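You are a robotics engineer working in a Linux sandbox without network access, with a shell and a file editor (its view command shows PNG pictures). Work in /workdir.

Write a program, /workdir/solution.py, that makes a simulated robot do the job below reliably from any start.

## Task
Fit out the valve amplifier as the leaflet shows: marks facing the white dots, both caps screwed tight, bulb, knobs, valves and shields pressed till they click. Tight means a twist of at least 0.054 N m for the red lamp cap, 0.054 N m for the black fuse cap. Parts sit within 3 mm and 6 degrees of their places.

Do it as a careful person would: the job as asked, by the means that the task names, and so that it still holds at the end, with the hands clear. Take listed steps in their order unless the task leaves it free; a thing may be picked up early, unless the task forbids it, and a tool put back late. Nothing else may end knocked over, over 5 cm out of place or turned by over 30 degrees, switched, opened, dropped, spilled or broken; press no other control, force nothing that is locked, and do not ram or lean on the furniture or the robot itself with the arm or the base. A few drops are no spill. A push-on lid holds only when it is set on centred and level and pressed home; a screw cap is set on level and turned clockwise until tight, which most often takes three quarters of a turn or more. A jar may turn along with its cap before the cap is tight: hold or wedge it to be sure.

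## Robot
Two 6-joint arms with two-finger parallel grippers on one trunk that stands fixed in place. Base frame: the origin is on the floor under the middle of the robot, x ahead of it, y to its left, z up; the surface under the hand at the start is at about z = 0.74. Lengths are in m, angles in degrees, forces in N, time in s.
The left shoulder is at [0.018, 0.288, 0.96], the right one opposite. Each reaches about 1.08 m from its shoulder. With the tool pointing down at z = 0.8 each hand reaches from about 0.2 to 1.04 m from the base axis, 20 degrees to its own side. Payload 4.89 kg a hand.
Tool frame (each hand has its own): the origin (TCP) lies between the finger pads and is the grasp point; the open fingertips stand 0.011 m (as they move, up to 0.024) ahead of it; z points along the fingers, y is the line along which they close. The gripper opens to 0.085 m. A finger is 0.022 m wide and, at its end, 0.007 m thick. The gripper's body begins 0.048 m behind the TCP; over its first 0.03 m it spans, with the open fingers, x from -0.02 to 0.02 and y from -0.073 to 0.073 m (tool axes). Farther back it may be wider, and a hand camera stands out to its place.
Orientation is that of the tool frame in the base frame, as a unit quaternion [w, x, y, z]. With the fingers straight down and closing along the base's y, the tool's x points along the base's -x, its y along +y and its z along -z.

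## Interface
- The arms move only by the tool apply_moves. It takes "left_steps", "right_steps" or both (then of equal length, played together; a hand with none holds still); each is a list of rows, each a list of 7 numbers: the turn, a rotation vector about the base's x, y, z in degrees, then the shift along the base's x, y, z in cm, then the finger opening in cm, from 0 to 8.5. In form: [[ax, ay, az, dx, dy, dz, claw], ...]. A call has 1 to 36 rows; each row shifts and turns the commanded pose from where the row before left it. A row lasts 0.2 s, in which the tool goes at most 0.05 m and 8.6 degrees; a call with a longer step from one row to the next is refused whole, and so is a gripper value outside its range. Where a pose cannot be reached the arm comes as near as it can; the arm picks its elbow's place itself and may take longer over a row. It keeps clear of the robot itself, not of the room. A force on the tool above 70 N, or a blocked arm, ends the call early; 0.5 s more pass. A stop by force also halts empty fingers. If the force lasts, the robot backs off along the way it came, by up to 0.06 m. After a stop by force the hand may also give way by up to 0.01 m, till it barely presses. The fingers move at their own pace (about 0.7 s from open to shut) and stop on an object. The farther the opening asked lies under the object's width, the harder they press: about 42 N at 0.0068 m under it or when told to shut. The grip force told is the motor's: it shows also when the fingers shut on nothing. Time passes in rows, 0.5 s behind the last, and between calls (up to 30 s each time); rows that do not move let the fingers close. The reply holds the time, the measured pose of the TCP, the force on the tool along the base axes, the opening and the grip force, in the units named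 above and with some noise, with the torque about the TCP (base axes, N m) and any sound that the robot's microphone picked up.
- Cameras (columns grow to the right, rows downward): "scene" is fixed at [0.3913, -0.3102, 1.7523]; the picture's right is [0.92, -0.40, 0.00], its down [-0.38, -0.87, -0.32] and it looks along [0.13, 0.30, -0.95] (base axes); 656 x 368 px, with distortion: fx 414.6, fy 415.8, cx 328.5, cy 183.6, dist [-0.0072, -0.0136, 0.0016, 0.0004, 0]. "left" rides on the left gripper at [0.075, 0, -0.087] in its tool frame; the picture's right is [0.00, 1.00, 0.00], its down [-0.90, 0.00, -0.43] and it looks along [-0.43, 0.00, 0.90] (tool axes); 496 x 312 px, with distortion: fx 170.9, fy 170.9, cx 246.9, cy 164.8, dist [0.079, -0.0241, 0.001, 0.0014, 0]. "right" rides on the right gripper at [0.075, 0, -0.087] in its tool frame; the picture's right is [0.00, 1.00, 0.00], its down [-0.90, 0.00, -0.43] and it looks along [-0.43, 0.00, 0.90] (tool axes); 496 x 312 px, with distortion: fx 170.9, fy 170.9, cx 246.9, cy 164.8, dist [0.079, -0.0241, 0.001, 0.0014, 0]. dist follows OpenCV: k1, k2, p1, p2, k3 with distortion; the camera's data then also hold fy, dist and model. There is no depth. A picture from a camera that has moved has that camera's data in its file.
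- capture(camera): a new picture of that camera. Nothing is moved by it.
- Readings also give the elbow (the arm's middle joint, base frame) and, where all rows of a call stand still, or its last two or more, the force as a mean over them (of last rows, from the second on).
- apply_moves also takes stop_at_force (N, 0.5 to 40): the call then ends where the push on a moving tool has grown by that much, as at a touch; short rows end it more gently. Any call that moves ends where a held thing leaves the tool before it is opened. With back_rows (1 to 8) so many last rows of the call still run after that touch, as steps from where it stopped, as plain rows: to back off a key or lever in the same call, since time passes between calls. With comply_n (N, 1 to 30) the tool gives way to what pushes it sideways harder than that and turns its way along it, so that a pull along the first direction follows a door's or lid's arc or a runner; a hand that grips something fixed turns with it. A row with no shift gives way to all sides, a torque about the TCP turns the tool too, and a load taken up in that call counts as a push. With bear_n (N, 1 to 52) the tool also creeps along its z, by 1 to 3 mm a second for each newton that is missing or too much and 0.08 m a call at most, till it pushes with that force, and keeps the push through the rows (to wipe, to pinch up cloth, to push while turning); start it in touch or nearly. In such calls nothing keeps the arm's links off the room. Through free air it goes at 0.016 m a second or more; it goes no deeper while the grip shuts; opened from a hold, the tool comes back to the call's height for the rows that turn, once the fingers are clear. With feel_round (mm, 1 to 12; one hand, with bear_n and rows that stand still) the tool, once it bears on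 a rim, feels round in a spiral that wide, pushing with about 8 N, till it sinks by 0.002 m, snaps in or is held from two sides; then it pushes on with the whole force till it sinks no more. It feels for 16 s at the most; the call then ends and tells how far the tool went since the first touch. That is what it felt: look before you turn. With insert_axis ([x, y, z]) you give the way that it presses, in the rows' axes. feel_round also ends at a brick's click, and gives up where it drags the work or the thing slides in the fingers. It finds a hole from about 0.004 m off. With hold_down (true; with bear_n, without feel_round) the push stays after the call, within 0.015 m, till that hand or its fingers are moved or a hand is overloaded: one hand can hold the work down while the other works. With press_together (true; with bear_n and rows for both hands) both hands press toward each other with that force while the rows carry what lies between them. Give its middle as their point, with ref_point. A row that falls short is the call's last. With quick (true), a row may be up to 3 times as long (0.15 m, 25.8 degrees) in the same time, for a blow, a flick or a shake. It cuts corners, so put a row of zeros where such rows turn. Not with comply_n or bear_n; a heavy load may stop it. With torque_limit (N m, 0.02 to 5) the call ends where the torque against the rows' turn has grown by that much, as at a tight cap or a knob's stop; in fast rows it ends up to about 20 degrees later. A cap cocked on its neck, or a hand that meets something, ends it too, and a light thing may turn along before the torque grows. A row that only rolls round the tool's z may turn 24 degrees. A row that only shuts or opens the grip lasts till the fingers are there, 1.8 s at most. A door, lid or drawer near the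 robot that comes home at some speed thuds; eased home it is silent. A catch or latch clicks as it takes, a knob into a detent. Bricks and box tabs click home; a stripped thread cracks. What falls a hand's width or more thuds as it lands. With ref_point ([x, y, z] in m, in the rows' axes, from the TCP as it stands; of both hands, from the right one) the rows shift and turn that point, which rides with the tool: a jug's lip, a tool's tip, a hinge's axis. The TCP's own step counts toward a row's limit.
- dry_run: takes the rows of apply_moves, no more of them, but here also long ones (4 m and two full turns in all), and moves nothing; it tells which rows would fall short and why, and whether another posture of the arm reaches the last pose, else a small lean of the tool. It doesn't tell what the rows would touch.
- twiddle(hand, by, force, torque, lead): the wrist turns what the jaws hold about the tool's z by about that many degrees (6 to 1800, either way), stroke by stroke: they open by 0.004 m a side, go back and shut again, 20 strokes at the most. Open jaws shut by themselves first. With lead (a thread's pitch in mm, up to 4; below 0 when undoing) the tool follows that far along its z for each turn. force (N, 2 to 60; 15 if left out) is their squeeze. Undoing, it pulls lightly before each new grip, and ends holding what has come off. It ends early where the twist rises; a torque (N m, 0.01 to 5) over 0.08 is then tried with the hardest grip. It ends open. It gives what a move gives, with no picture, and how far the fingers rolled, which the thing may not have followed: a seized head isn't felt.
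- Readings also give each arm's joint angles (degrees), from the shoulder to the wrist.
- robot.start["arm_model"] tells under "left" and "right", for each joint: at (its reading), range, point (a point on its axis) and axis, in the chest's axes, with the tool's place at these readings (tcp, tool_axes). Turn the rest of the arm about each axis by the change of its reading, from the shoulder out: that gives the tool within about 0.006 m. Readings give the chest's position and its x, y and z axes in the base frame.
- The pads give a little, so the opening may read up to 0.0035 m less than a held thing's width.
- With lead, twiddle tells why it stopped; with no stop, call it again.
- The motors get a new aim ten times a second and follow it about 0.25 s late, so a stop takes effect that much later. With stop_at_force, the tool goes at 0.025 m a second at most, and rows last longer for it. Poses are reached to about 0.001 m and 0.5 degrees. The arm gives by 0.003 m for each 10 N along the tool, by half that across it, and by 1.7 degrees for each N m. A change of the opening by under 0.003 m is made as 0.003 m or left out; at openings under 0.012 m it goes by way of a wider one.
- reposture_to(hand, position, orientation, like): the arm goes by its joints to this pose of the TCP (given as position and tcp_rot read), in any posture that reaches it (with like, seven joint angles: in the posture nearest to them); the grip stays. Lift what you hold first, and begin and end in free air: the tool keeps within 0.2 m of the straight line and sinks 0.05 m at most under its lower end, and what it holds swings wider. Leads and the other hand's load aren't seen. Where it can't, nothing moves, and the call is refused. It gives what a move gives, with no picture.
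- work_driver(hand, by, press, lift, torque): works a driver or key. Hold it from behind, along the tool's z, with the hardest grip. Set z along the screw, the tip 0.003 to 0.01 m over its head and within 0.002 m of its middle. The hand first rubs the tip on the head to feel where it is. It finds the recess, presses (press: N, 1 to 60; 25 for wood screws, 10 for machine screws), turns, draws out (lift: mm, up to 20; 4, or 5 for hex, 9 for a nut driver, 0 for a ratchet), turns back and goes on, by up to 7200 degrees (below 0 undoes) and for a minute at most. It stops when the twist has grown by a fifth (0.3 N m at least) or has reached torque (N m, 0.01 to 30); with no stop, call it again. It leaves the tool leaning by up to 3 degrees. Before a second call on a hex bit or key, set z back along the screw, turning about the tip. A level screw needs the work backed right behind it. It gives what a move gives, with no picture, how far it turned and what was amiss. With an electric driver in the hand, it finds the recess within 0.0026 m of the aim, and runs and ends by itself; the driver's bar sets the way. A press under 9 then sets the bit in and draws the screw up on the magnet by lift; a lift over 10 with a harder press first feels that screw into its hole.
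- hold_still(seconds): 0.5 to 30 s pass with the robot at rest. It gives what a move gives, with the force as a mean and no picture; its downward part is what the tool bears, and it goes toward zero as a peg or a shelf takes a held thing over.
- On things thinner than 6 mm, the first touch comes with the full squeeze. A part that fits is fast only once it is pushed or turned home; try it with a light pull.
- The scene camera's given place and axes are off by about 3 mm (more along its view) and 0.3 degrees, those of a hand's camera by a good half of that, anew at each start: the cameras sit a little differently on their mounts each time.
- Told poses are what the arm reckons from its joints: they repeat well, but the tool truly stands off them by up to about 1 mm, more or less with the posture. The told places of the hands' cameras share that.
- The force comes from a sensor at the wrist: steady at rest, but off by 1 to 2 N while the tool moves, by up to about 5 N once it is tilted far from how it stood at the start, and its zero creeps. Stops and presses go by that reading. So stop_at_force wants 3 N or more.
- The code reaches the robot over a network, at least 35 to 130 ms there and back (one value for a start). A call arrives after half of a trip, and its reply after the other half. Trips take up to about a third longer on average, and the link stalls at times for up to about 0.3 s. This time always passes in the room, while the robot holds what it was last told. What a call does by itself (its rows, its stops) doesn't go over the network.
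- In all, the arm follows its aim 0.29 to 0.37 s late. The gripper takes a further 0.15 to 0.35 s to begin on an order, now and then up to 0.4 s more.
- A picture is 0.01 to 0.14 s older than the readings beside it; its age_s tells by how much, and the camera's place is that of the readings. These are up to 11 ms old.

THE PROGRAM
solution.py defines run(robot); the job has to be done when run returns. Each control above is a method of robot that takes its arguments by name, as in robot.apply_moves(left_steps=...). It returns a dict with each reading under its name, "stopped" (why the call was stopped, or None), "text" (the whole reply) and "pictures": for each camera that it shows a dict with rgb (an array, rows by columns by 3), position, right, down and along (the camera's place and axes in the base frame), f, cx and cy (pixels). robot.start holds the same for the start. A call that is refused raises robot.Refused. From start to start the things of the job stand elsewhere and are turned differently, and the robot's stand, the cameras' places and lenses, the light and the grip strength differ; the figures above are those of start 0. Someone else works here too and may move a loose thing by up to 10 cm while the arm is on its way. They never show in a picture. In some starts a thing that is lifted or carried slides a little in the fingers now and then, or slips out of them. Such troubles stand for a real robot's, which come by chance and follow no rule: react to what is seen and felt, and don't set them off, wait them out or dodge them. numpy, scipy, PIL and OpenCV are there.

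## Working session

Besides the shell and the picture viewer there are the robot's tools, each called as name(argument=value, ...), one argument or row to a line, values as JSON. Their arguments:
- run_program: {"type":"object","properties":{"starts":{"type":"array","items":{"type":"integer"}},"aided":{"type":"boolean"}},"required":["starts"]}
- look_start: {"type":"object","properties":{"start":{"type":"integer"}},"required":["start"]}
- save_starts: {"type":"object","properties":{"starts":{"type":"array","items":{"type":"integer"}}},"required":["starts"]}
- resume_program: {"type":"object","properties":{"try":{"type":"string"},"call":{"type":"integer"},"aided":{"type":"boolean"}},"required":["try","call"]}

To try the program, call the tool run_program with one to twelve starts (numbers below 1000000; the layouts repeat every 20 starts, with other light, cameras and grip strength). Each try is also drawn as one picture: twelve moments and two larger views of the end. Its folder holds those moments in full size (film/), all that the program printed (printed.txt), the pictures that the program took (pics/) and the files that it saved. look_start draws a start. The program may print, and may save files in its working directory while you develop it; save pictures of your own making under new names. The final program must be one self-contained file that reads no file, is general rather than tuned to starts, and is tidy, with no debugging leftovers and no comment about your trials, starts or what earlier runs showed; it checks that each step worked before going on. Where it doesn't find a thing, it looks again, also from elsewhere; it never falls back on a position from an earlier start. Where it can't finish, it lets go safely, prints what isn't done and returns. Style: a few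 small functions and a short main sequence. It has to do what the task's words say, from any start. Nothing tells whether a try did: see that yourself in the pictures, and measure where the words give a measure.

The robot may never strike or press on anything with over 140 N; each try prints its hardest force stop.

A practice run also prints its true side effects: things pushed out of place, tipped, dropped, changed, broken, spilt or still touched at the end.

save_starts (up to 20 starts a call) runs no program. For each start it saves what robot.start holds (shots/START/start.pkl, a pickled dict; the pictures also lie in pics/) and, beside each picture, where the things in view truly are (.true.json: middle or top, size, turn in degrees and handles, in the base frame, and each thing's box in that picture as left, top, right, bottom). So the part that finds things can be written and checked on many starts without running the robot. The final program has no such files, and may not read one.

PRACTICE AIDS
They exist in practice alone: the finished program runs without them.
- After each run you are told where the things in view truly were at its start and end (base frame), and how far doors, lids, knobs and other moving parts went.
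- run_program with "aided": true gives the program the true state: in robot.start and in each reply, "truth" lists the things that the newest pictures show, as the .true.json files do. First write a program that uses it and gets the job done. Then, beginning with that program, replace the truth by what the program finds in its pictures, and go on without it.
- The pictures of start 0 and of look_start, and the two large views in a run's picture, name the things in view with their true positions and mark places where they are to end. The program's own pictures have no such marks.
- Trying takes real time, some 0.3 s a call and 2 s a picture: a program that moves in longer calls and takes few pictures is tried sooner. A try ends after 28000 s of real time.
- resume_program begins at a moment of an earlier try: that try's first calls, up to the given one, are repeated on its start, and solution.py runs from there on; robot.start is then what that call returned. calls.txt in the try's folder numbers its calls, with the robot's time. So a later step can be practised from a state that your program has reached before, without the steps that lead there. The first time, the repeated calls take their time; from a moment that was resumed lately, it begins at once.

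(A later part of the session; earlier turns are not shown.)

```bash
cd /workdir && cat src/3_bench.py src/4_find.py
```

```text
# ---------------------------------------------------------------- maps of the bench

CELL = 0.002
ORIGIN = np.array([0.0, -0.9])
CELLS = (650, 900)
PLACES = ORIGIN + CELL * grid(*map(np.arange, CELLS))


def cell(points):
    """Row and column of points in a map of the bench."""
    index = np.rint((points[..., :2] - ORIGIN) / CELL).astype(int)
    return index[..., 0].clip(0, CELLS[0] - 1), index[..., 1].clip(0, CELLS[1] - 1)


def window(centre, reach):
    return tuple(map(slice, cell(centre - reach), cell(centre + reach)))


def halved(area):
    """The places of a window at half the cells' size."""
    return grid(*[(start + CELL * (np.arange(2 * span.start, 2 * span.stop) - 0.5) / 2)
                  for start, span in zip(ORIGIN, area)])


def footprint(solids):
    mask = np.zeros(CELLS, np.uint8)
    for points in solids:
        cv2.fillConvexPoly(mask, cv2.convexHull(np.stack(cell(points)[::-1], -1).astype(np.int32)), 1)
    return mask


def tones_of(view, table):
    """A picture's brightness, redness and blueness against those of the mat on the table, as logarithms."""
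    tone, area = np.log(view.rgb + 12) @ np.float32([[0.33, 1, 0], [0.34, -1, -1], [0.33, 0, 1]]), window(view.at, 0.25)
    below, free = view.sample(at_height(PLACES[area], TABLE), tone, view.free)
    tone, mat = tone - np.median(below[(free * table[area] > 0.99) & (np.abs(below[..., 1:]).max(-1) < 0.25)], 0), 0
    for spread in (0.3, 0.2, 0.12):
        weight = view.free * np.exp(-0.5 * (((tone - mat) / np.float32([spread, 0.06, 0.06])) ** 2).sum(-1))
        sums = cv2.resize(np.dstack([tone * weight[..., None], weight]), None, fx=0.25, fy=0.25,
                          interpolation=cv2.INTER_AREA)
        sums = cv2.GaussianBlur(sums, (0, 0), 1.2 / (view.at[2] - TABLE))
        mat = cv2.resize(sums[..., :3] / (sums[..., 3:] + 0.005), tone.shape[1::-1])
    return tone - mat


class Plan:
    """The table as seen from above, in tones, pieced together from views."""

    def __init__(self):
        self.tones = np.zeros((*CELLS, 4), np.float32)
        self.weights = np.full(CELLS, 1e-4, np.float32)

    def add(self, views, table):
        """Each view counts most straight below its camera, and there replaces what was seen before."""
        self.weights = np.minimum(self.weights, 0.02)
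        for view in views:
            height = view.at[2] - TABLE
            area = window(view.at, 0.9 * height)
            tone, free = view.sample(at_height(halved(area), TABLE + 0.012), tones_of(view, table), view.free)
            plain = cv2.morphologyEx(tone[..., 0], cv2.MORPH_OPEN, disc(3))
            glints = cv2.GaussianBlur(np.minimum(tone[..., 0] - plain, 0.3), (0, 0), 1.5)
            tone, free = (cv2.resize(image, None, fx=0.5, fy=0.5, interpolation=cv2.INTER_AREA)
                          for image in (np.dstack([plain, tone[..., 1:], glints]), free))
            weight = (free > 0.99) * np.exp(-((PLACES[area] - view.at[:2]) ** 2).sum(-1) / (0.3 * height) ** 2)
            self.weights[area] += weight
            self.tones[area] += (tone - self.tones[area]) * (weight / self.weights[area])[..., None]

    def wipe(self, part):
        self.tones[cv2.dilate(footprint(part.solids()), disc(2)) > 0] = 0

    def wood(self):
        tan = (np.abs(self.tones[..., 1] - 0.21) < 0.1) & (np.abs(self.tones[..., 2] + 0.33) < 0.15)
        return cv2.morphologyEx(tan.astype(np.uint8), cv2.MORPH_OPEN, disc(2))

    def pieces(self, length, width):
        """The middle and heading of the wooden things of a size."""
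        for outline in cv2.findContours(self.wood(), cv2.RETR_EXTERNAL, cv2.CHAIN_APPROX_NONE)[0]:
            middle, sides, angle = cv2.minAreaRect(np.ascontiguousarray(outline[..., ::-1]))
            if np.abs(CELL * np.sort(sides) - [width, length]).max() < 0.18 * length:
                yield ORIGIN + CELL * np.array(middle), angle + 90 * (sides[1] > sides[0])

    def grey(self, darkest):
        light, colour = self.tones[..., 0], np.abs(self.tones[..., 1:3]).max(-1)
        return ((colour < 0.09) & (darkest < light) & (light < 0.2) & (self.weights > 3e-4)).astype(np.uint8)

    def mat(self):
        """The mat, with the gaps closed that things on it make."""
        bare = cv2.morphologyEx(self.grey(-0.2) * (self.tones[..., 3] < 0.03), cv2.MORPH_OPEN, disc(4))
        _, labels, stats, _ = cv2.connectedComponentsWithStats(bare)
        bare = np.isin(labels, 1 + np.flatnonzero(stats[1:, cv2.CC_STAT_AREA] > 0.008 / CELL ** 2))
        return cv2.morphologyEx(bare.astype(np.uint8), cv2.MORPH_CLOSE, np.ones((75, 75), np.uint8))

    def search(self, kinds, dropped, region):
        """What may be parts at rest in a region of the mat. Those of a kind that was dropped may have toppled."""
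        tones = self.tones * (1 - cv2.dilate(self.wood(), disc(1)))[..., None]
        column, row, width, height = cv2.boundingRect(cv2.dilate(np.uint8(region), np.ones((51, 51))))
        area = np.s_[row:row + height, column:column + width]
        places, wanted, found = PLACES[area], (cv2.dilate(self.mat(), disc(8)) * region)[area], []
        toppled = [(kind, pitch) for kind, pitch in TOPPLED_PITCHES if kind in dropped and kind in kinds]
        for kind, pitch in [(kind, kind.pitch) for kind in dict.fromkeys(kinds)] + toppled:
            fits, headings = match(tones[area], kind, pitch, np.arange(0, 360, 12), CELL)
            fits *= wanted
            for _ in range(kinds.count(kind) + 3):
                best = peak(fits)
                if fits[best] > 0.5:
                    found.append(refine(tones, at_rest(kind, places[best], headings[best], pitch)))
                    fits[np.linalg.norm(places - places[best], axis=-1) < 1.5 * kind.radius] = 0
        return found


def refine(tones, part):
    """A roughly placed part's exact place and heading, tried both ways round."""
    area = window(part.middle, part.kind.length / 2 + 0.018)
    places, tones = halved(area), cv2.resize(tones[area], None, fx=2, fy=2, interpolation=cv2.INTER_CUBIC)
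    angles = np.add.outer([0, 180], part.heading + np.arange(-9, 10, 2)).ravel() % 360
    fits, headings = match(tones, part.kind, part.pitch, angles, CELL / 2)
    fits *= np.linalg.norm(places - part.middle[:2], axis=-1) < 0.007
    weights = (fits - fits.max() + 0.015).clip(0) * (np.abs(wrap(headings - headings[peak(fits)])) < 90)
    return at_rest(part.kind, np.tensordot(weights, places) / weights.sum(), headings[peak(fits)], part.pitch, fits.max())


class Obstacles:
    """A height map, grown by the room that the gripper and the arm want round them."""

    def __init__(self, heights, margin):
        self.near = cv2.dilate(heights, disc(margin / CELL))
        ball = 0.065 ** 2 - ((4 * CELL * grid(*[np.arange(-8, 9)] * 2)) ** 2).sum(-1)
        coarse = cv2.dilate(heights, disc(2))[2::4, 2::4]
        coarse = grey_dilation(coarse, footprint=ball > 0, structure=np.sqrt(ball.clip(0)))
        self.far = cv2.resize(coarse, CELLS[::-1])

    def room(self, arm, poses, opening, load=()):
        """For each of an array of poses, how far the tool could sink; NaN where it is out of reach."""
        boxes = [*gripper_boxes(round(opening, 3)), *load]
        margins = np.concatenate([np.full(len(box), 0 if i < 4 else 0.005) for i, box in enumerate(boxes)])
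        points = poses.at[:, None] + np.concatenate(boxes) @ poses.axes.transpose(0, 2, 1)
        links, in_reach = arm.links(poses)
        room = np.minimum((points[..., 2] - self.near[cell(points)] - margins).min(1),
                          (links[..., 2] - self.far[cell(links)]).min(1))
        return np.where(in_reach, room, np.nan)

    def free(self, arm, poses, opening):
        """Those of a list of poses that an arm can take."""
        room = self.room(arm, Pose(*map(np.array, zip(*poses))), opening)
        return [pose for pose, free in zip(poses, room >= 0) if free]


# ---------------------------------------------------------------- the bench

class Frame(NamedTuple):
    """The place of the amplifier, or of the middle of the leaflet's foot."""
    x: float
    y: float
    yaw: float

    def point(self, u, v, z=DECK):
        u, v, z = (np.asarray(value)[..., None] for value in (u, v, z))
        return [self.x, self.y, 0] + u * level(self.yaw) + v * level(self.yaw + 90) + z * UP

    def box(self, *spans):
        return self.point(*grid(*[np.linspace(*span, 5) for span in spans]).reshape(-1, 3).T)

    def map(self):
        """u and v of each cell of the bench."""
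        return [(PLACES - self[:2]) @ level(self.yaw + turn)[:2] for turn in (0, 90)]


class Bench:
    """What is known of the things on the table, and the arms' ways among them."""

    def __init__(self, robot):
        self.arms = [Arm(robot, "left"), Arm(robot, "right")]
        self.amp = self.leaflet = None
        self.plan = Plan()
        self.clutter = np.full(CELLS, TABLE + 0.12, np.float32)
        self.table = None
        self.candidates, self.parts, self.missed, self.dropped, self.loaded = [], [], [], [], []
        self.worker = self.arms[1]
        self.watched = self.laid = self.deck_view = None

    def solids(self, without=None):
        """The amplifier and what stands on it, but for one seat."""
        amp = self.amp
        solids = [amp.box((-0.087, 0.095), (-0.151, 0.151), (TABLE, DECK)),
                  amp.box((0.037, 0.088), (-0.128, -0.046), (DECK, DECK + 0.064)),
                  amp.box((0.04, 0.088), (-0.016, 0.109), (DECK, DECK + 0.053))]
        for seat in SEATS:
            top = min(other.clear for other in SEATS if other.shares_place(seat))
            if seat in self.loaded:
                top = (seat.inside if seat is self.loaded[-1] else seat.home) + seat.kind.length
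            if not (without and without.shares_place(seat)):
                ring = seat.kind.width / 2 * level(np.arange(0, 360, 30))
                solids.append(np.concatenate([amp.point(seat.u, seat.v, z) + ring for z in (DECK, top)]))
        return solids

    def heights(self, part=None, seat=None):
        """The height of everything, but for a part and a seat."""
        heights = self.clutter.copy()
        heights[:round(0.22 / CELL)] = 0.82
        others = self.parts + [other for other in self.candidates if other.in_wood]
        loose = [solid for other in others if other is not part for solid in other.solids()]
        for solid in loose + (self.solids(seat) if self.amp else []):
            np.maximum(heights, footprint([solid]) * np.float32(solid[:, 2].max()), out=heights)
        return heights

    def wanted(self):
        return [seat.kind for seat in SEATS if seat not in self.loaded]

    def misses(self, part):
        """How often the fingers have failed to find such a part there."""
        return sum(other.kind is part.kind and other.distance(part.middle) < 0.008 for other in self.missed)

    def take_in(self, views, centre, reach):
        """Brings the list of loose parts and the clutter up to date round a point."""
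        leaflet = self.leaflet.box((0, 0.15), (-0.21, 0.21), (TABLE, TABLE))
        leaflet = np.concatenate([leaflet, leaflet + 1.9 * np.outer((leaflet - leaflet[0]) @ level(self.leaflet.yaw), UP)])
        for view in views:
            view.hide([leaflet, *self.solids()])
        self.plan.add(views, footprint([self.amp.box((-0.22, 0.2), (-0.32, 0.4), (0, 0))]))
        region = (np.linalg.norm(PLACES - centre[:2], axis=-1) < reach) & (self.backdrop() < 0.02)
        kept = [part for part in self.candidates if part.distance(centre) > reach - 0.005 or part.in_wood or part.on_deck]
        kinds = [kind for kind in self.wanted() if kind is not FUSE or not any(p.kind is FUSE and p.in_wood for p in kept)]
        self.candidates = kept + [part._replace(fit=part.fit * 0.87 ** self.misses(part))
                                  for part in self.plan.search(kinds, self.dropped, region)]
        self.parts = assign(self.candidates, self.wanted())
        self.map_clutter()

    def backdrop(self):
        """The height of the sloping leaflets and the wall behind."""
        (u, v), (behind, along) = self.amp.map(), self.leaflet.map()
        leaflets = np.maximum((behind + 0.004) * (np.abs(along) < 0.218), (u - 0.19) * ((v > 0.39) | (v < -0.55)))
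        return np.maximum(2 * leaflets, u > 0.39)

    def map_clutter(self):
        """What is neither mat nor part is taken as a finger high."""
        mat = self.plan.mat()
        self.table = footprint([PLACES[mat > 0]])
        resting = footprint(solid for part in self.parts if not part.in_wood for solid in part.solids())
        known = self.plan.grey(-2) * cv2.dilate(mat, disc(8)) | cv2.dilate(resting, disc(1))
        beyond = CELL * cv2.distanceTransform(1 - self.table, cv2.DIST_L2, 3) * (self.amp.map()[0] > -0.2)
        rise = np.maximum(0.021 * self.table, (beyond - 0.04).clip(0, 0.08))
        rise *= cv2.morphologyEx(1 - known, cv2.MORPH_OPEN, disc(3))
        self.clutter = (TABLE + np.maximum(rise, self.backdrop())).astype(np.float32)

    def watcher(self, part):
        """The arm for which a part has just been looked at, if it has."""
        return self.watched[0] if self.watched and part.distance(self.watched[1]) < 0.012 else None

    def remove(self, part):
        self.plan.wipe(part)
        self.candidates = [other for other in self.candidates if not other.overlaps(part)]
        self.parts = [other for other in self.parts if not other.overlaps(part)]
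        self.watched = None

    def travel(self, arm, goal):
        """Up, across as low as is safe, and down to a pose, with the other arm out of the way."""
        for other in self.arms:
            if other is not arm and goal is not arm.home and np.linalg.norm(other.pose.at - other.home.at) > 0.02:
                self.travel(other, other.home)
        obstacles, start = Obstacles(self.heights(), 0.01), arm.pose
        load = [arm.held.in_tool(np.concatenate(arm.held.part.solids()))] if arm.held else []
        hub = np.array([0.48, 0.15 * arm.sign, DECK + 0.1])
        for via in ([], [start._replace(at=goal.at)], [goal._replace(at=start.at)],
                    [start._replace(at=hub), goal._replace(at=hub)],
                    [Pose(start.at, start.yaw), Pose(hub, start.yaw), Pose(hub, goal.yaw), Pose(goal.at, goal.yaw)]):
            corners = [start, *via, goal]
            way = Pose(*map(np.concatenate, zip(*(arm.between(a, b, 0.01) for a, b in zip(corners, corners[1:])))))
            top = np.nanmax(way.at[:, 2] - obstacles.room(arm, way, arm.opening, load)) + 0.01
            if arm.links(way)[1][3:].all() and top < DECK + 0.3:
                break
        corners = [pose.raised(max(0, min(top, DECK + 0.3) - pose.at[2])) for pose in corners]
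        if arm.move(*corners, goal, step=0.02 if arm.held else 0.04):
            raise Trouble(f"the arm was stopped on its way: {arm.reply['stopped']}")

    def look_from(self, eyes, yaws, arms=None):
        """A picture with the camera at the first of some points that an arm can bring it to."""
        obstacles = Obstacles(self.heights(), 0.012)
        for eye in np.atleast_2d(eyes):
            poses = [Pose(eye, yaw).carrying([0.075, 0, -0.087]) for yaw in yaws]
            for arm in arms or sorted(self.arms, key=lambda arm: np.linalg.norm(arm.base - eye)):
                for pose in obstacles.free(arm, poses, arm.opening):
                    self.travel(arm, pose)
                    return arm.look()
        return None

    def look_down(self, place, arm=None):
        """A picture from close above a place, or failing that from nearer the amplifier."""
        inward = level(heading(self.amp.point(-0.1, 0) - place))
        eyes = [at_height(place[:2], TABLE + height) + aside * inward
                for aside in (0, 0.04, 0.08) for height in (0.17, 0.21, 0.25)]
        yaws = [0, 45, -45, 90, -90, 135, -135, 180]
        return (arm and self.look_from(eyes[:3], yaws, [arm])) or self.look_from(eyes, yaws)


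# ---------------------------------------------------------------- finding the amplifier

def find_panel(view):
    """The amplifier's rough place by its red panel, and how well that matches."""
    best = (-1, None)
    pattern = np.pad(np.ones((19, 100), np.float32) / 1900, 7, constant_values=-1 / 1862)
    for yaw in range(-40, 41, 2):
        frame = Frame(0.6, 0, yaw)
        u, v = np.arange(-0.3, 0.3, 0.003), np.arange(-0.5, 0.5, 0.003)
        rgb, = view.sample(frame.point(u[:, None], v), view.rgb)
        redness = np.clip(rgb @ np.float32([1, -2, 1]) / (rgb.sum(-1) + 30) / 0.15, 0, 1)
        _, score, _, (column, row) = cv2.minMaxLoc(cv2.matchTemplate(redness, pattern, cv2.TM_CCORR))
        if score > best[0]:
            best = (score, Frame(*frame.point(u[row + 16] + 0.0573, v[column + 56] + 0.0015)[:2], yaw))
    return best


def find_dots(view, amp, reach):
    """The white dots near where they are expected, as (number, pixel)."""
    step, near = 0.0004, 12
    offsets = np.arange(-round(reach / step) - 20, round(reach / step) + 21) * step
    patches, answers = [amp.point(u + offsets[:, None], v + offsets) for u, v in DOTS], []
    for patch in patches:
        rgb, free = view.sample(patch, view.rgb, view.free)
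        white = cv2.GaussianBlur(rgb.min(-1), (0, 0), 2.5)
        spot = white - np.max([np.roll(white, way, (0, 1)) + np.roll(white, np.negative(way), (0, 1))
                               for way in ((0, 10), (7, 7), (10, 0), (7, -7))], 0) / 2
        answers.append(np.where(cv2.erode(free, np.ones((25, 25))) > 0.99, spot, 0))
    together = sum(answer.clip(0, 30) for answer in answers)[20:-20, 20:-20]
    row, column = np.add(peak(cv2.GaussianBlur(together, (0, 0), 2)), 20)
    close = np.s_[row - near:row + near + 1, column - near:column + near + 1]
    found = []
    for number, (patch, answer) in enumerate(zip(patches, answers)):
        weight = (answer[close] - 0.6 * answer[close].max()).clip(0)
        if answer[close].max() > 8 and weight[1:-1, 1:-1].sum() > 0.97 * weight.sum():
            found.append((number, view.project(np.tensordot(weight, patch[close]) / weight.sum())))
    return found


def fit_dots(views, amp, reach, mount=()):
    """The amplifier's place from the dots in some views; given a mount, that is fitted too."""
    dots = [find_dots(view, amp, reach) for view in views]
    if sum(map(len, dots)) < 5 * len(views):
        raise Trouble("the white dots are not seen")

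    def errors(x):
        places = Frame(*x[:3]).point(*np.transpose(DOTS))
        for view in views if len(mount) else []:
            view.remount(x[3:])
        gaps = [view.project(places[number]) - pixel for view, found in zip(views, dots) for number, pixel in found]
        return np.concatenate([*gaps, 50 * (x[3:] - mount)])

    x = least_squares(errors, [*amp, *mount], loss="cauchy", f_scale=0.3, x_scale="jac").x
    return Frame(*x[:3]), x[3:]


def find_amplifier(bench):
    for x, y in ((0.5, 0.03), (0.5, 0.25), (0.5, -0.25), (0.62, 0.1), (0.62, -0.1)):
        view = bench.look_from(np.array([x, y, TABLE + 0.42]), [0])
        score, amp = find_panel(view) if view else (0, None)
        if score > 0.2:
            bench.amp = amp
            return
    raise Trouble("the amplifier is not found")


def calibrate(bench, arm):
    """Finds how an arm's camera sits on it, and where that arm has the amplifier."""
    amp = bench.amp
    spots = [(-0.08, 0, 0.22, 0), (-0.06, 0.07, 0.2, 0), (-0.06, -0.07, 0.2, 0),
             (-0.03, -0.09, 0.21, 85), (-0.03, 0.09, 0.21, -85)]
    views = [bench.look_from(amp.point(u, v, DECK + z), [amp.yaw + yaw], arms=[arm]) for u, v, z, yaw in spots]
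    views = [view for view in views if view]
    amp, _ = fit_dots(views[:1], amp, 0.06)
    for _ in range(3):
        amp, arm.mount = fit_dots(views, amp, 0.006, arm.mount)
    bench.amp = arm.amp = amp


def amplifier_stays(bench):
    """Whether the white dots still show where the amplifier was found."""
    amp = bench.worker.amp
    view = bench.look_from(amp.point(-0.03, 0, DECK + 0.225), amp.yaw + np.array([0, 45, -45]), [bench.worker])
    bench.deck_view = bench.deck_view or view
    dots = find_dots(view, amp, 0.006) if view else []
    gaps = [np.linalg.norm(view.project(amp.point(*DOTS[number])) - pixel) for number, pixel in dots]
    return len(gaps) >= 4 and np.percentile(gaps, 70) < 1


def find_leaflet(views, amp):
    """The leaflet's foot is the long edge from mat to white behind the amplifier."""
    u, v, found = np.arange(0.13, 0.27, 0.002), np.arange(-0.4, 0.4, 0.004), []
    for frame in (amp._replace(yaw=amp.yaw + turn) for turn in range(-8, 9)):
        points = frame.point(u[:, None], v, TABLE)
        light, free = np.stack([view.sample(points, np.log(view.rgb[..., 1] + 12), view.free) for view in views], 1)
        weight = free[:, 4:] * free[:, :-4] * (np.linalg.norm(points[2:-2] - [[[view.at]] for view in views], axis=-1) ** -4)
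        edge = ((light[:, 4:] - light[:, :-4]).clip(-0.3, 0.3) * weight).sum(0) / (weight.sum(0) + 1)
        edge = cv2.blur(edge, (105, 3))
        row, column = peak(edge)
        found.append((edge.max(), Frame(*points[row + 2, column, :2], frame.yaw)))
    return max(found)[1]


# ---------------------------------------------------------------- finding the parts

def standing(kind, place, fit):
    foot = TABLE + (0.005 if kind is FUSE else 0.012)
    return Part(kind, at_height(place, foot + kind.length / 2), 0, 90, fit)


def holes(bench):
    """The fuse and the valves as they would stand in each hole of their block and rack."""
    found = [standing(FUSE, middle + way * level(angle)[:2], 0.65)
             for middle, angle in bench.plan.pieces(0.08, 0.03) for way in (0.02, -0.02)]
    for middle, angle in bench.plan.pieces(0.18, 0.1):
        inward = level(angle + 90)[:2] * np.sign(level(angle + 90)[:2] @ (bench.amp[:2] - middle))
        found += [standing(kind, middle + side * inward + way * level(angle)[:2], 0.65) for way in (-0.06, 0, 0.06)
                  for kind, side in ((SMALL, -0.025), (POWER, 0.025), (RECTIFIER, 0.025))]
    return found


def find_top(view, table, part):
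    """A standing part where its top shows as a disc of metal with wood round it, in a list; else an empty list."""
    places, radius = halved(window(part.middle, 0.035)), part.kind.radius
    tone, = view.sample(at_height(places, part.point(part.kind.length - radius / 2)[2]), tones_of(view, table))
    metal = ((tone[..., 2] + 0.28) / 0.17).clip(0, 1) * ((tone[..., 0] + 0.35) / 0.3).clip(0, 1)
    inner, outer = (disc(size).astype(np.float32) for size in (900 * radius, 1000 * radius + 4))
    top, both = cv2.filter2D(metal, -1, inner), cv2.filter2D(metal, -1, outer)
    fits = top / inner.sum() - (both - top) / (outer.sum() - inner.sum())
    fits *= np.linalg.norm(places - part.middle[:2], axis=-1) < 0.01
    weights = (fits - 0.85 * fits.max()).clip(0)
    return [standing(part.kind, np.tensordot(weights, places) / weights.sum(), 0.95)] if fits.max() > 0.4 else []


def oriented(bench, view, part):
    """A part with the heading that its outline does not tell. A dropped knob that shows no mark is upside down."""
    laid, backward = bench.laid, False
    if part.kind in KNOBS and abs(part.pitch) == 90 and not part.on_deck:
        mark = find_mark(view, part._replace(pitch=90))
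        return part._replace(heading=mark or 0, pitch=-90 if mark is None and part.kind in bench.dropped else 90)
    if part.kind is SMALL and part.pitch == 0:
        backward = like_getter(view, part, -1) > like_getter(view, part, 1)
    if laid and part.kind is laid.kind and part.kind in (SHIELD, FUSE_CAP) and part.distance(laid.middle) < 0.05:
        backward = abs(wrap(part.heading - laid.heading)) > 90
    return part._replace(heading=wrap(part.heading + 180 * backward))


def inspect(bench, part, arm=None, reach=0.07):
    """Looks at a part from close above, and puts right what is known of it and its neighbours."""
    view = bench.look_down(part.middle, arm)
    if not view:
        return bench.remove(part)
    if part.in_wood:
        bench.candidates = [other for other in bench.candidates if other is not part] + find_top(view, bench.table, part)
    bench.take_in([view], part.middle, reach)
    bench.watched = arm or view.arm, part.middle
    bench.parts = [oriented(bench, view, other) if bench.watcher(other) else other for other in bench.parts]


def search_deck(bench, kind):
    """Looks whether a part has come to lie on the amplifier, by what has changed in the picture of it."""
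    before, amp = bench.deck_view, bench.amp
    bench.travel(before.arm, before.pose)
    places = amp.point(np.arange(-0.12, 0.11, 0.001)[:, None], np.arange(-0.18, 0.18, 0.001), DECK + kind.height + 0.001)
    (old, old_free), (new, new_free) = (view.sample(places, np.log(view.rgb + 12), view.free)
                                        for view in (before, before.arm.look()))
    new -= np.median(new - old, (0, 1))
    change = np.maximum(new - cv2.dilate(old, disc(1)), cv2.erode(old, disc(1)) - new).max(-1) * (old_free * new_free > 0.99)
    count, labels = cv2.connectedComponents(cv2.morphologyEx(np.uint8(change > 0.3), cv2.MORPH_CLOSE, disc(2)))
    bench.candidates = [part for part in bench.candidates if not part.on_deck]
    for blob in (places[labels == label] for label in range(1, count)):
        middle = blob.mean(0)
        u, v = (values[cell(middle)] for values in amp.map())
        if len(blob) > 1e6 * kind.radius * kind.length and abs(u) < 0.083 and abs(v) < 0.144:
            bench.candidates.append(Part(kind, middle, heading(np.linalg.eigh(np.cov(blob.T))[1][:, -1]), kind.pitch, 0.99))
    bench.parts, bench.watched = assign(bench.candidates, bench.wanted()), None


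def survey(bench, shift=0.0):
    """Looks over the whole table, and closely at what is doubtful."""
    amp, views = bench.amp, []
    for v in np.arange(0.3 + shift, -0.31 - shift, -0.2):
        for u, yaws in ((-0.19, [0]), (-0.03, [0]), (0.14, [0, *(-np.copysign([60, 100, 140], v))])):
            views.append(bench.look_from(amp.point(u + shift / 2, v, TABLE + 0.26), amp.yaw + np.array(yaws)))
    views, seen = [view for view in views if view], []
    bench.candidates, bench.leaflet = [], find_leaflet(views, amp)
    bench.take_in(views, amp.point(0, 0), 0.5)
    bench.candidates += holes(bench)
    bench.parts = assign(bench.candidates, bench.wanted())
    for _ in range(14):
        for part in bench.parts:
            if part.fit < 0.7 and (part.in_wood or all(part.distance(place) > 0.01 for place in seen)):
                seen.append(part.middle)
                inspect(bench, part)
                break
    bench.candidates = [part for part in bench.candidates if not part.in_wood or part.fit > 0.7]
    bench.parts = assign(bench.candidates, bench.wanted())


def get_ready(bench):
    bench.deck_view = None
    find_amplifier(bench)
    for arm in bench.arms:
        calibrate(bench, arm)
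    survey(bench)
```

```bash
cd /workdir && cat src/1_base.py src/2_parts.py
```

```text
"""Fits out the valve amplifier as its leaflet shows.

Lengths are in metres and angles in degrees. Places on the amplifier are given as (u, v): u runs
from its row of sockets to the back, v to the left. A part's own lengths run from its foot, the
end that goes into or onto the amplifier, to its head.
"""
from functools import lru_cache
from itertools import product
from typing import Callable, NamedTuple

import cv2
import numpy as np
from scipy.ndimage import grey_dilation
from scipy.optimize import LinearConstraint, least_squares, milp
from scipy.spatial.transform import Rotation

TABLE = 0.74
DECK = TABLE + 0.0503
UP = np.array([0.0, 0.0, 1.0])
WIDE = 0.085
DOTS = [(-0.0373, 0.126 - 0.042 * i) for i in range(5)] + [(-0.0234, v) for v in (-0.02, -0.071, -0.124)]


class Trouble(Exception):
    """A step did not work."""


# ---------------------------------------------------------------- geometry

def wrap(angle):
    return (angle + 180) % 360 - 180


def level(angle):
    """The level unit vector of a heading."""
    angle = np.radians(angle)
    return np.stack([np.cos(angle), np.sin(angle), np.zeros_like(angle)], -1)


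def heading(vector):
    return np.degrees(np.arctan2(vector[..., 1], vector[..., 0]))


def at_height(places, z):
    return np.concatenate([places, np.full_like(places[..., :1], z)], -1)


def grid(*axes):
    return np.stack(np.meshgrid(*axes, indexing="ij"), -1)


def disc(radius):
    return cv2.getStructuringElement(cv2.MORPH_ELLIPSE, (2 * round(radius) + 1,) * 2)


def peak(image):
    return np.unravel_index(image.argmax(), image.shape)


class Pose(NamedTuple):
    """Zero yaw has the camera toward the robot. Tilt points the fingers to its side, lean lifts one finger."""
    at: np.ndarray
    yaw: float = 0.0
    tilt: float = 0.0
    lean: float = 0.0

    @property
    def axes(self):
        angles = np.stack([self.yaw, self.lean, self.tilt], -1)
        return Rotation.from_euler("ZXY", angles, degrees=True).as_matrix() * [-1, 1, -1]

    def carrying(self, point):
        """The pose that has a point of the tool where this one has its grasp point."""
        return self._replace(at=self.at - self.axes @ point)

    def raised(self, by):
        return self._replace(at=self.at + by * UP)


def fingertip(opening):
    """How far the fingertips stand ahead of the grasp point."""
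    return np.sqrt(0.0575 ** 2 - (opening / 2 - 0.0057) ** 2) - 0.033


@lru_cache(maxsize=64)
def gripper_boxes(opening):
    """The gripper as boxes of surface points in the tool frame, the fingers' four first."""
    y, z = opening / 2, fingertip(opening)
    pairs = [(0.011, y, y + 0.008, z - 0.014, z), (0.011, y, y + 0.012, z - 0.04, z - 0.014),
             (0.014, y, y + 0.031, z - 0.06, z - 0.04), (0.02, y, max(y + 0.031, 0.06), -0.07, z - 0.06)]
    boxes = [(-x, x, side * a, side * b, c, d) for x, a, b, c, d in pairs for side in (1, -1)]
    boxes += [(-0.02, 0.02, -0.073, 0.073, -0.1, -0.055), (-0.038, 0.038, -0.04, 0.04, -0.15, -0.085),
              (-0.055, -0.03, -0.03, 0.03, -0.126, -0.084), (0.03, 0.098, -0.025, 0.025, -0.13, -0.085)]
    result = []
    for i, box in enumerate(boxes):
        spans = zip(box[::2], box[1::2])
        points = grid(*[np.linspace(a, b, 2 + int(abs(b - a) / (0.005 if i < 6 else 0.01))) for a, b in spans])
        skin = np.ones(points.shape[:3], bool)
        skin[1:-1, 1:-1, 1:-1] = False
        result.append(points[skin])
    return result


# ---------------------------------------------------------------- pictures

def camera_axes(picture):
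    return Rotation.from_matrix(np.transpose([picture[name] for name in ("right", "down", "along")]))


class View:
    """A hand camera's picture. The mount is the camera's offset from the grasp point and its turn, in its told axes."""

    def __init__(self, picture, pose, opening, mount, arm):
        self.picture, self.pose, self.opening, self.arm = picture, pose, opening, arm
        self.rgb = np.asarray(picture["rgb"], np.float32)[..., :3]
        self.free = np.ones(self.rgb.shape[:2], np.float32)
        self.remount(mount)
        self.hide(pose.at + box @ pose.axes.T for box in gripper_boxes(round(opening, 3))[:9])

    def hide(self, solids):
        for points in solids:
            outline = cv2.convexHull(self.project(points).astype(np.int32))
            cv2.fillConvexPoly(self.free, outline, 0)
            cv2.polylines(self.free, [outline], True, 0, 2)

    def remount(self, mount):
        told = camera_axes(self.picture)
        self.at = self.pose.at + told.apply(mount[:3])
        self.axes = (told * Rotation.from_rotvec(mount[3:])).as_matrix()

    def project(self, points):
        lens = self.picture
        local = (points - self.at) @ self.axes
        x, y = np.moveaxis(local[..., :2] / np.maximum(local[..., 2:], 1e-3), -1, 0).clip(-3, 3)
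        k1, k2, p1, p2 = lens["dist"][:4]
        r2 = np.minimum(x * x + y * y, 3.2)
        radial = 1 + k1 * r2 + k2 * r2 * r2
        return np.stack([lens["f"] * (x * radial + 2 * p1 * x * y + p2 * (r2 + 2 * x * x)) + lens["cx"],
                         lens["fy"] * (y * radial + 2 * p2 * x * y + p1 * (r2 + 2 * y * y)) + lens["cy"]], -1)

    def sample(self, points, *images):
        """What each image holds where a 2-D array of points shows."""
        pixels = self.project(points).astype(np.float32)
        return [cv2.remap(image, pixels, None, cv2.INTER_LINEAR) for image in images]


# ---------------------------------------------------------------- arms

class Arm:
    def __init__(self, robot, side):
        self.robot, self.side, self.reply = robot, side, robot.start
        self.sign = 1 if side == "left" else -1
        self.base = np.array([0.06, 0.42 * self.sign, 0.96])
        self.home = Pose(np.array([0.28, 0.82 * self.sign, 1.05]))
        self.opening = WIDE
        picture = robot.start["pictures"][side]
        self.mount = np.append(camera_axes(picture).inv().apply(picture["position"] - self.pose.at), np.zeros(3))
        self.amp = None
        self.barred = [(self.base * [1, -1, 1], 0.36)]
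        self.held = None
        self.clicked = False

    @property
    def axes(self):
        return Rotation.from_quat(np.roll(self.reply[self.side + "_tcp_rot"], -1)).as_matrix()

    @property
    def pose(self):
        yaw, lean, tilt = Rotation.from_matrix(self.axes * [-1, 1, -1]).as_euler("ZXY", degrees=True)
        return Pose(np.array(self.reply[self.side + "_position"]), yaw, tilt, lean)

    @property
    def width(self):
        return self.reply[self.side + "_gripper_width"]

    @property
    def tips(self):
        """The height of the fingertips' lowest corner."""
        return self.pose.at[2] + fingertip(self.width) * self.axes[2, 2] - 0.011 * abs(self.axes[2, 0])

    @property
    def holds(self):
        """Whether the part that was taken up is between the fingers."""
        held = self.held
        return bool(held) and held.width - 0.003 < self.width < max(held.width, 2 * held.part.kind.radius) + 0.003

    def bearing(self, pose):
        """The heading of the plane in which the arm's links move."""
        wrist = pose.at - 0.2418 * pose.axes[..., 2] - self.base
        offset = np.arcsin(np.minimum(0.134 / np.hypot(wrist[..., 0], wrist[..., 1]), 1))
        return heading(wrist) + self.sign * np.degrees(offset)

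    def links(self, poses):
        """Points along the middle of forearm and wrist for an array of poses, and which are in reach."""
        axes, bearing = poses.axes, self.bearing(poses)
        ahead, left = level(bearing), level(bearing + 90)
        wrist = poses.at - 0.2418 * axes[..., 2]
        link = np.cross(axes[..., 2], left)
        link /= np.linalg.norm(link, axis=-1, keepdims=True)
        knee = wrist - 0.1 * link
        out, rise = ((knee - self.base) * ahead).sum(-1), knee[:, 2] - self.base[2]
        span = np.hypot(out, rise)
        slope = np.arctan2(rise, out) + np.arccos(np.clip((span ** 2 + 0.027) / (0.85 * span), -1, 1))
        elbow = self.base + 0.425 * (np.cos(slope)[:, None] * ahead + np.sin(slope)[:, None] * UP)
        chain = [elbow, knee + 0.127 * self.sign * left, knee, wrist, wrist + 0.07 * axes[..., 2]]
        points = [a + t * (b - a) for a, b in zip(chain, chain[1:]) for t in np.linspace(0, 1, 6)]
        wound_up = (axes[..., 0] * link).sum(-1) > np.cos(np.radians(9))
        barred = np.any([np.linalg.norm(wrist - centre, axis=-1) < radius for centre, radius in self.barred], 0)
        return np.stack(points, 1), (0.25 < span) & (span < 0.79) & (self.sign * wrist[:, 1] > -0.28) & ~wound_up & ~barred

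    def winding(self, pose):
        """A pose's yaw, counted the way round that the wrist can turn to it."""
        return self.bearing(pose) + wrap(pose.yaw - self.bearing(pose))

    def between(self, start, end, step=0.04):
        """Poses a row apart on the straight way."""
        first, last = self.winding(start), self.winding(end)
        turn = np.hypot(last - first, end.tilt - start.tilt) + abs(end.lean - start.lean)
        count = 1 + int(max(turn / 7.5, np.linalg.norm(end.at - start.at) / step))
        return Pose(*(np.linspace(a, b, count + 1) for a, b in zip(start._replace(yaw=first), end._replace(yaw=last))))

    def call(self, control, **arguments):
        self.reply = {**self.reply, **getattr(self.robot, control)(**arguments)}
        self.clicked = self.clicked or "snap" in self.reply["text"]
        return self.reply

    def rows(self, rows, **options):
        """Plays rows of turn and shift. Tells whether they were stopped."""
        rows = [[*map(float, row[:3]), *(100 * float(x) for x in row[3:]), 100 * float(self.opening)] for row in rows]
        for i in range(0, len(rows), 36):
            if self.call("apply_moves", **{self.side + "_steps": rows[i:i + 36]}, **options)["stopped"]:
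                return True
        return False

    def move(self, *poses, step=0.04, **options):
        rows, start, axes = [], self.pose, self.axes
        for end in poses:
            way = self.between(start, end, step)
            frames = Rotation.from_matrix([axes, *way.axes[1:]])
            turns = (frames[1:] * frames[:-1].inv()).as_rotvec(degrees=True)
            rows += [*np.hstack([turns, np.diff(way.at, axis=0)]), np.zeros(6)]
            start, axes = end, end.axes
        return self.rows(rows[:-1], **options)

    def settle(self, pose):
        """Takes out what the joints fall short by. Where that is much, the wrist keeps away from then on."""
        for _ in range(4):
            miss = pose.at - self.pose.at
            if np.linalg.norm(miss) > 0.005:
                self.barred.append((pose.at - 0.2418 * pose.axes[:, 2], 0.04))
                raise Trouble("the arm does not get there")
            if np.linalg.norm(miss) > 0.0005:
                self.rows([[0, 0, 0, *(0.6 * miss)]])

    def turn_to(self, yaw):
        """Turns the upright hand on the spot, as far toward a yaw as the wrist goes."""
        bearing = self.bearing(self.pose)
        angle = bearing + np.clip(wrap(yaw - bearing), -160, 160) - self.winding(self.pose)
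        count = 1 + int(abs(angle) / 7.5)
        self.rows([[0, 0, angle / count, 0, 0, 0]] * count)

    def lower(self, depth, force=4):
        """Goes straight down till it touches. Tells whether it did."""
        return self.rows([[0, 0, 0, 0, 0, -0.001]] * max(1, round(depth / 0.001)), stop_at_force=force)

    def bear(self, force, **options):
        """Presses straight down."""
        self.rows(np.zeros((5, 6)), bear_n=force, insert_axis=[0, 0, -1], **options)

    def grip(self, opening):
        self.opening = float(np.clip(opening, 0, WIDE))
        self.rows(np.zeros((2, 6)))

    def look(self):
        picture = self.call("capture", camera=self.side)["pictures"][self.side]
        return View(picture, self.pose, self.width, self.mount, self)


# ---------------------------------------------------------------- the parts

# Tones against the mat: brightness in the middle and at the edge, redness, blueness, and glints.
BLACK = (-0.52, -1.1, 0.03, -0.01, 0.05)
GLASS = (-0.56, -0.5, 0, -0.02, 0.1)
PINS = (-0.55, -0.1, 0.03, -0.05, 0.2)
GETTER = (-0.05, -0.23, 0.05, -0.01, 0.14)
STEEL = (0.62, -0.25, 0.02, 0, 0.02)
BRICK = (-0.2, -0.62, 0.77, -0.14, 0.04)
RED = (-0.4, -0.6, 1.1, -0.03, 0.05)
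CREAM = (0.54, 0.1, 0.06, -0.14, 0.05)
WHITE = (0.55, 0.25, 0.03, -0.06, 0.06)
BRASS = (-0.2, -0.3, 0.15, -0.46, 0.13)
SLIM = (0.1, 0, 0.02, -0.06, 0.25)
TONE_WEIGHTS = np.float32([1, 1.5, 1.5, 2.5])


class Kind(NamedTuple):
    """A kind of part. Its bands are (end, radius, tone) in mm from the foot.

    At rest on the mat its middle is at a height and its axis has a pitch. The fingers find it so
    wide, and their tips go to the hold, a length from the foot.
    """
    name: str
    height: float
    pitch: float
    width: float
    hold: float
    bands: tuple

    @property
    def length(self):
        return self.bands[-1][0] / 1000

    @property
    def radius(self):
        return max(band[1] for band in self.bands) / 1000


FUSE = Kind("fuse", 0.003, 0, 0.0062, 0.02, ((32, 3, SLIM),))
BULB = Kind("bulb", 0.0051, 3, 0.0105, 0.0105, ((13, 4.5, BRASS), (27, 5.5, WHITE)))
FUSE_CAP = Kind("fuse cap", 0.0094, 0, 0.0197, 0.0115, ((23, 9.5, BLACK),))
LAMP_CAP = Kind("lamp cap", 0.0103, -4, 0.0195, 0.017, ((10, 11, STEEL), (29, 10, RED)))
CREAM_KNOB = Kind("cream knob", 0.009, 90, 0.0183, 0.006, ((3.5, 12.7, CREAM), (18, 9.6, CREAM)))
BLACK_KNOB = Kind("black knob", 0.009, 90, 0.0183, 0.006, ((3.5, 12.7, BLACK), (18, 9.6, BLACK)))
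SMALL = Kind("small valve", 0.0104, 0, 0.021, 0.027, ((8.5, 7, PINS), (45.5, 10.4, GLASS), (53, 6.5, GETTER)))
SHIELD = Kind("shield", 0.0145, 0, 0.0283, 0.034, ((59, 14.3, STEEL),))
RECTIFIER = Kind("rectifier", 0.0164, 0, 0.0324, 0.056,
                 ((12.5, 10, PINS), (39, 16, BRICK), (86, 16.3, GLASS), (93, 9.5, GETTER)))
POWER = Kind("power valve", 0.0156, -2, 0.0283, 0.052,
             ((12, 10, PINS), (38, 16, BLACK), (74, 14.2, GLASS), (81, 9, GETTER)))
KNOBS = (CREAM_KNOB, BLACK_KNOB)
TOPPLED_PITCHES = ((FUSE_CAP, 90), (LAMP_CAP, 90), (CREAM_KNOB, -9), (CREAM_KNOB, -90), (BLACK_KNOB, -9))


class Part(NamedTuple):
    """The heading is that from foot to head; of an upright knob, that of its mark."""
    kind: Kind
    middle: np.ndarray
    heading: float
    pitch: float
    fit: float = 1.0

    @property
    def axis(self):
        return np.cos(np.radians(self.pitch)) * level(self.heading) + np.sin(np.radians(self.pitch)) * UP

    @property
    def in_wood(self):
        """Whether it stands in the fuse's block or in the rack."""
        return self.pitch == 90 and self.kind in (FUSE, SMALL, POWER, RECTIFIER)

    @property
    def toppled(self):
        return self.pitch != self.kind.pitch and not self.in_wood

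    @property
    def on_deck(self):
        return self.middle[2] > DECK + 0.002 and not self.in_wood

    def point(self, length):
        return self.middle + np.multiply.outer(length - self.kind.length / 2, self.axis)

    def solids(self):
        """Points round both ends of each band."""
        side = level(self.heading + 90)
        ring = level(np.arange(0, 360, 30))[:, :2] @ [side, np.cross(self.axis, side)]
        starts = [0, *(band[0] for band in self.kind.bands)]
        return [np.concatenate([self.point(length / 1000) + radius / 1000 * ring for length in (start, end)])
                for start, (end, radius, _) in zip(starts, self.kind.bands)]

    def distance(self, point):
        return np.hypot(*(self.middle - point)[:2])

    def overlaps(self, other, scale=0.72):
        spines = [part.point(np.linspace(part.kind.radius, part.kind.length - part.kind.radius, 12))[:, :2]
                  for part in (self, other)]
        return np.linalg.norm(spines[0][:, None] - spines[1], axis=-1).min() < scale * (self.kind.radius + other.kind.radius)


def at_rest(kind, place, angle, pitch, fit=1.0):
    height = kind.height if pitch == kind.pitch else kind.length / 2 if abs(pitch) == 90 else 0.011
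    return Part(kind, at_height(place[:2], TABLE + height), angle, pitch, fit)


@lru_cache(maxsize=400)
def pattern(kind, pitch, angle, step):
    """A part as it looks from above with its shadow, and the weight of each point."""
    size = int((np.hypot(kind.length / 2, kind.radius) + 0.006) / step)
    offsets = 1000 * step * grid(*[np.arange(-size, size + 1)] * 2)
    along, across = offsets @ level(angle)[:2] + 500 * kind.length, np.abs(offsets @ level(angle + 90)[:2])
    bands, upright = kind.bands, abs(pitch) == 90
    if upright:
        ring = 8 * (pitch < 0)
        bands = [(1000 * kind.length, 1000 * kind.radius - ring + (pitch < 0), bands[-1][2])]
        along, across = 500 * kind.length, np.abs(np.linalg.norm(offsets, axis=-1) - ring)
    tone, cover, gloss, gap, start = 0, 0, 0, np.inf, 0
    for end, radius, (middle, edge, *colour) in bands:
        inside = np.minimum(np.minimum(along - start, end - along), radius - across)
        share, outward = (inside / 3 + 0.5).clip(0, 1), np.minimum(across / radius, 1) ** 2
        tone = tone + share[..., None] * np.stack(np.broadcast_arrays(middle + (edge - middle) * outward, *colour), -1)
        cover, gloss, gap, start = cover + share, gloss + share * (1 - outward), np.minimum(gap, -inside), end
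    tone[..., 0] -= (1 - cover) * (0.12 if upright else 0.35) * np.exp(-gap.clip(0) / 5)
    weight = ((7 - gap) / 4).clip(0, 1) * ((1 - 1.5 * gloss).clip(0.05) if upright and kind is BLACK_KNOB else 1)
    return (tone * TONE_WEIGHTS).astype(np.float32), (weight / weight.sum()).astype(np.float32)


def match(tones, kind, pitch, angles, step):
    """For each point of a picture from above, how well a part fits there (1 at best), and its best heading."""
    def mean(image, weight):
        return cv2.filter2D(image, -1, weight, borderType=cv2.BORDER_CONSTANT)

    tones, angles, fits = tones * TONE_WEIGHTS, angles[:1] if abs(pitch) == 90 else angles, []
    layers, power = cv2.split(tones), (tones ** 2).sum(-1)
    for angle in angles:
        tone, weight = pattern(kind, pitch, angle, step)
        light, own = mean(layers[0], weight), (tone[..., 0] * weight).sum()
        shared = sum(mean(layer, weight * tone[..., i]) for i, layer in enumerate(layers)) - 0.8 * light * own
        total = mean(power, weight) + (tone ** 2 * weight[..., None]).sum() - 0.8 * (light ** 2 + own ** 2)
        fits.append(2 * shared / total)
    return np.max(fits, 0), angles[np.argmax(fits, 0)]


def assign(candidates, kinds):
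    """The candidates that fit best, none on top of another and no more of a kind than is in the list."""
    if not candidates:
        return []
    each = np.eye(len(candidates))
    clashes = [each[i] + each[j] for i, a in enumerate(candidates) for j, b in enumerate(candidates[:i])
               if a.distance(b.middle) < 0.09 and a.overlaps(b)]
    same_kind = [[other.kind is part.kind for other in candidates] for part in candidates]
    limits = [1] * len(clashes) + [kinds.count(part.kind) for part in candidates]
    gains = np.array([np.log(0.4 / (1 - part.fit)) * part.kind.length * part.kind.radius for part in candidates])
    chosen = milp(-1e6 * gains, integrality=1, bounds=(0, 1),
                  constraints=LinearConstraint(np.array(clashes + same_kind, float), ub=limits)).x
    return [part for part, taken in zip(candidates, chosen) if taken > 0.5]


def find_mark(view, knob):
    """The heading of the line on a knob's top, if there is one. It may run a little beside the middle."""
    angles, aside, out = np.arange(0, 360, 2.0), np.linspace(-0.003, 0.003, 25), np.linspace(0.001, 0.0085, 12)
    points = (knob.point(knob.kind.length) + level(angles + 90)[:, None, None] * aside[:, None, None]
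              + level(angles)[:, None, None] * out[:, None])
    light, = view.sample(points.reshape(len(angles), -1, 3), np.log(view.rgb.mean(-1) + 12))
    light = light.reshape(points.shape[:3]) * (1 if knob.kind is BLACK_KNOB else -1)
    ridge = (light[:, 7:-7] - np.maximum(light[:, :-14], light[:, 14:])).mean(-1).max(-1)
    return heading((ridge - 0.8 * ridge.max()).clip(0) @ level(angles)) if ridge.max() > 0.2 else None


def like_getter(view, valve, end):
    """How much an end of a small valve looks like its smooth purple head rather than its row of pins."""
    points = valve.middle + end * np.linspace(0.018, 0.026, 17)[:, None] * valve.axis
    tone, = view.sample(points + np.linspace(-0.008, 0.008, 33)[:, None, None] * level(valve.heading + 90), np.log(view.rgb + 12))
    light = tone.mean((1, 2))
    return (tone[6:-6] @ [1, -2, 1]).mean() - 0.15 * np.abs(light[4:-4] - (light[:-8] + light[8:]) / 2).mean()
```

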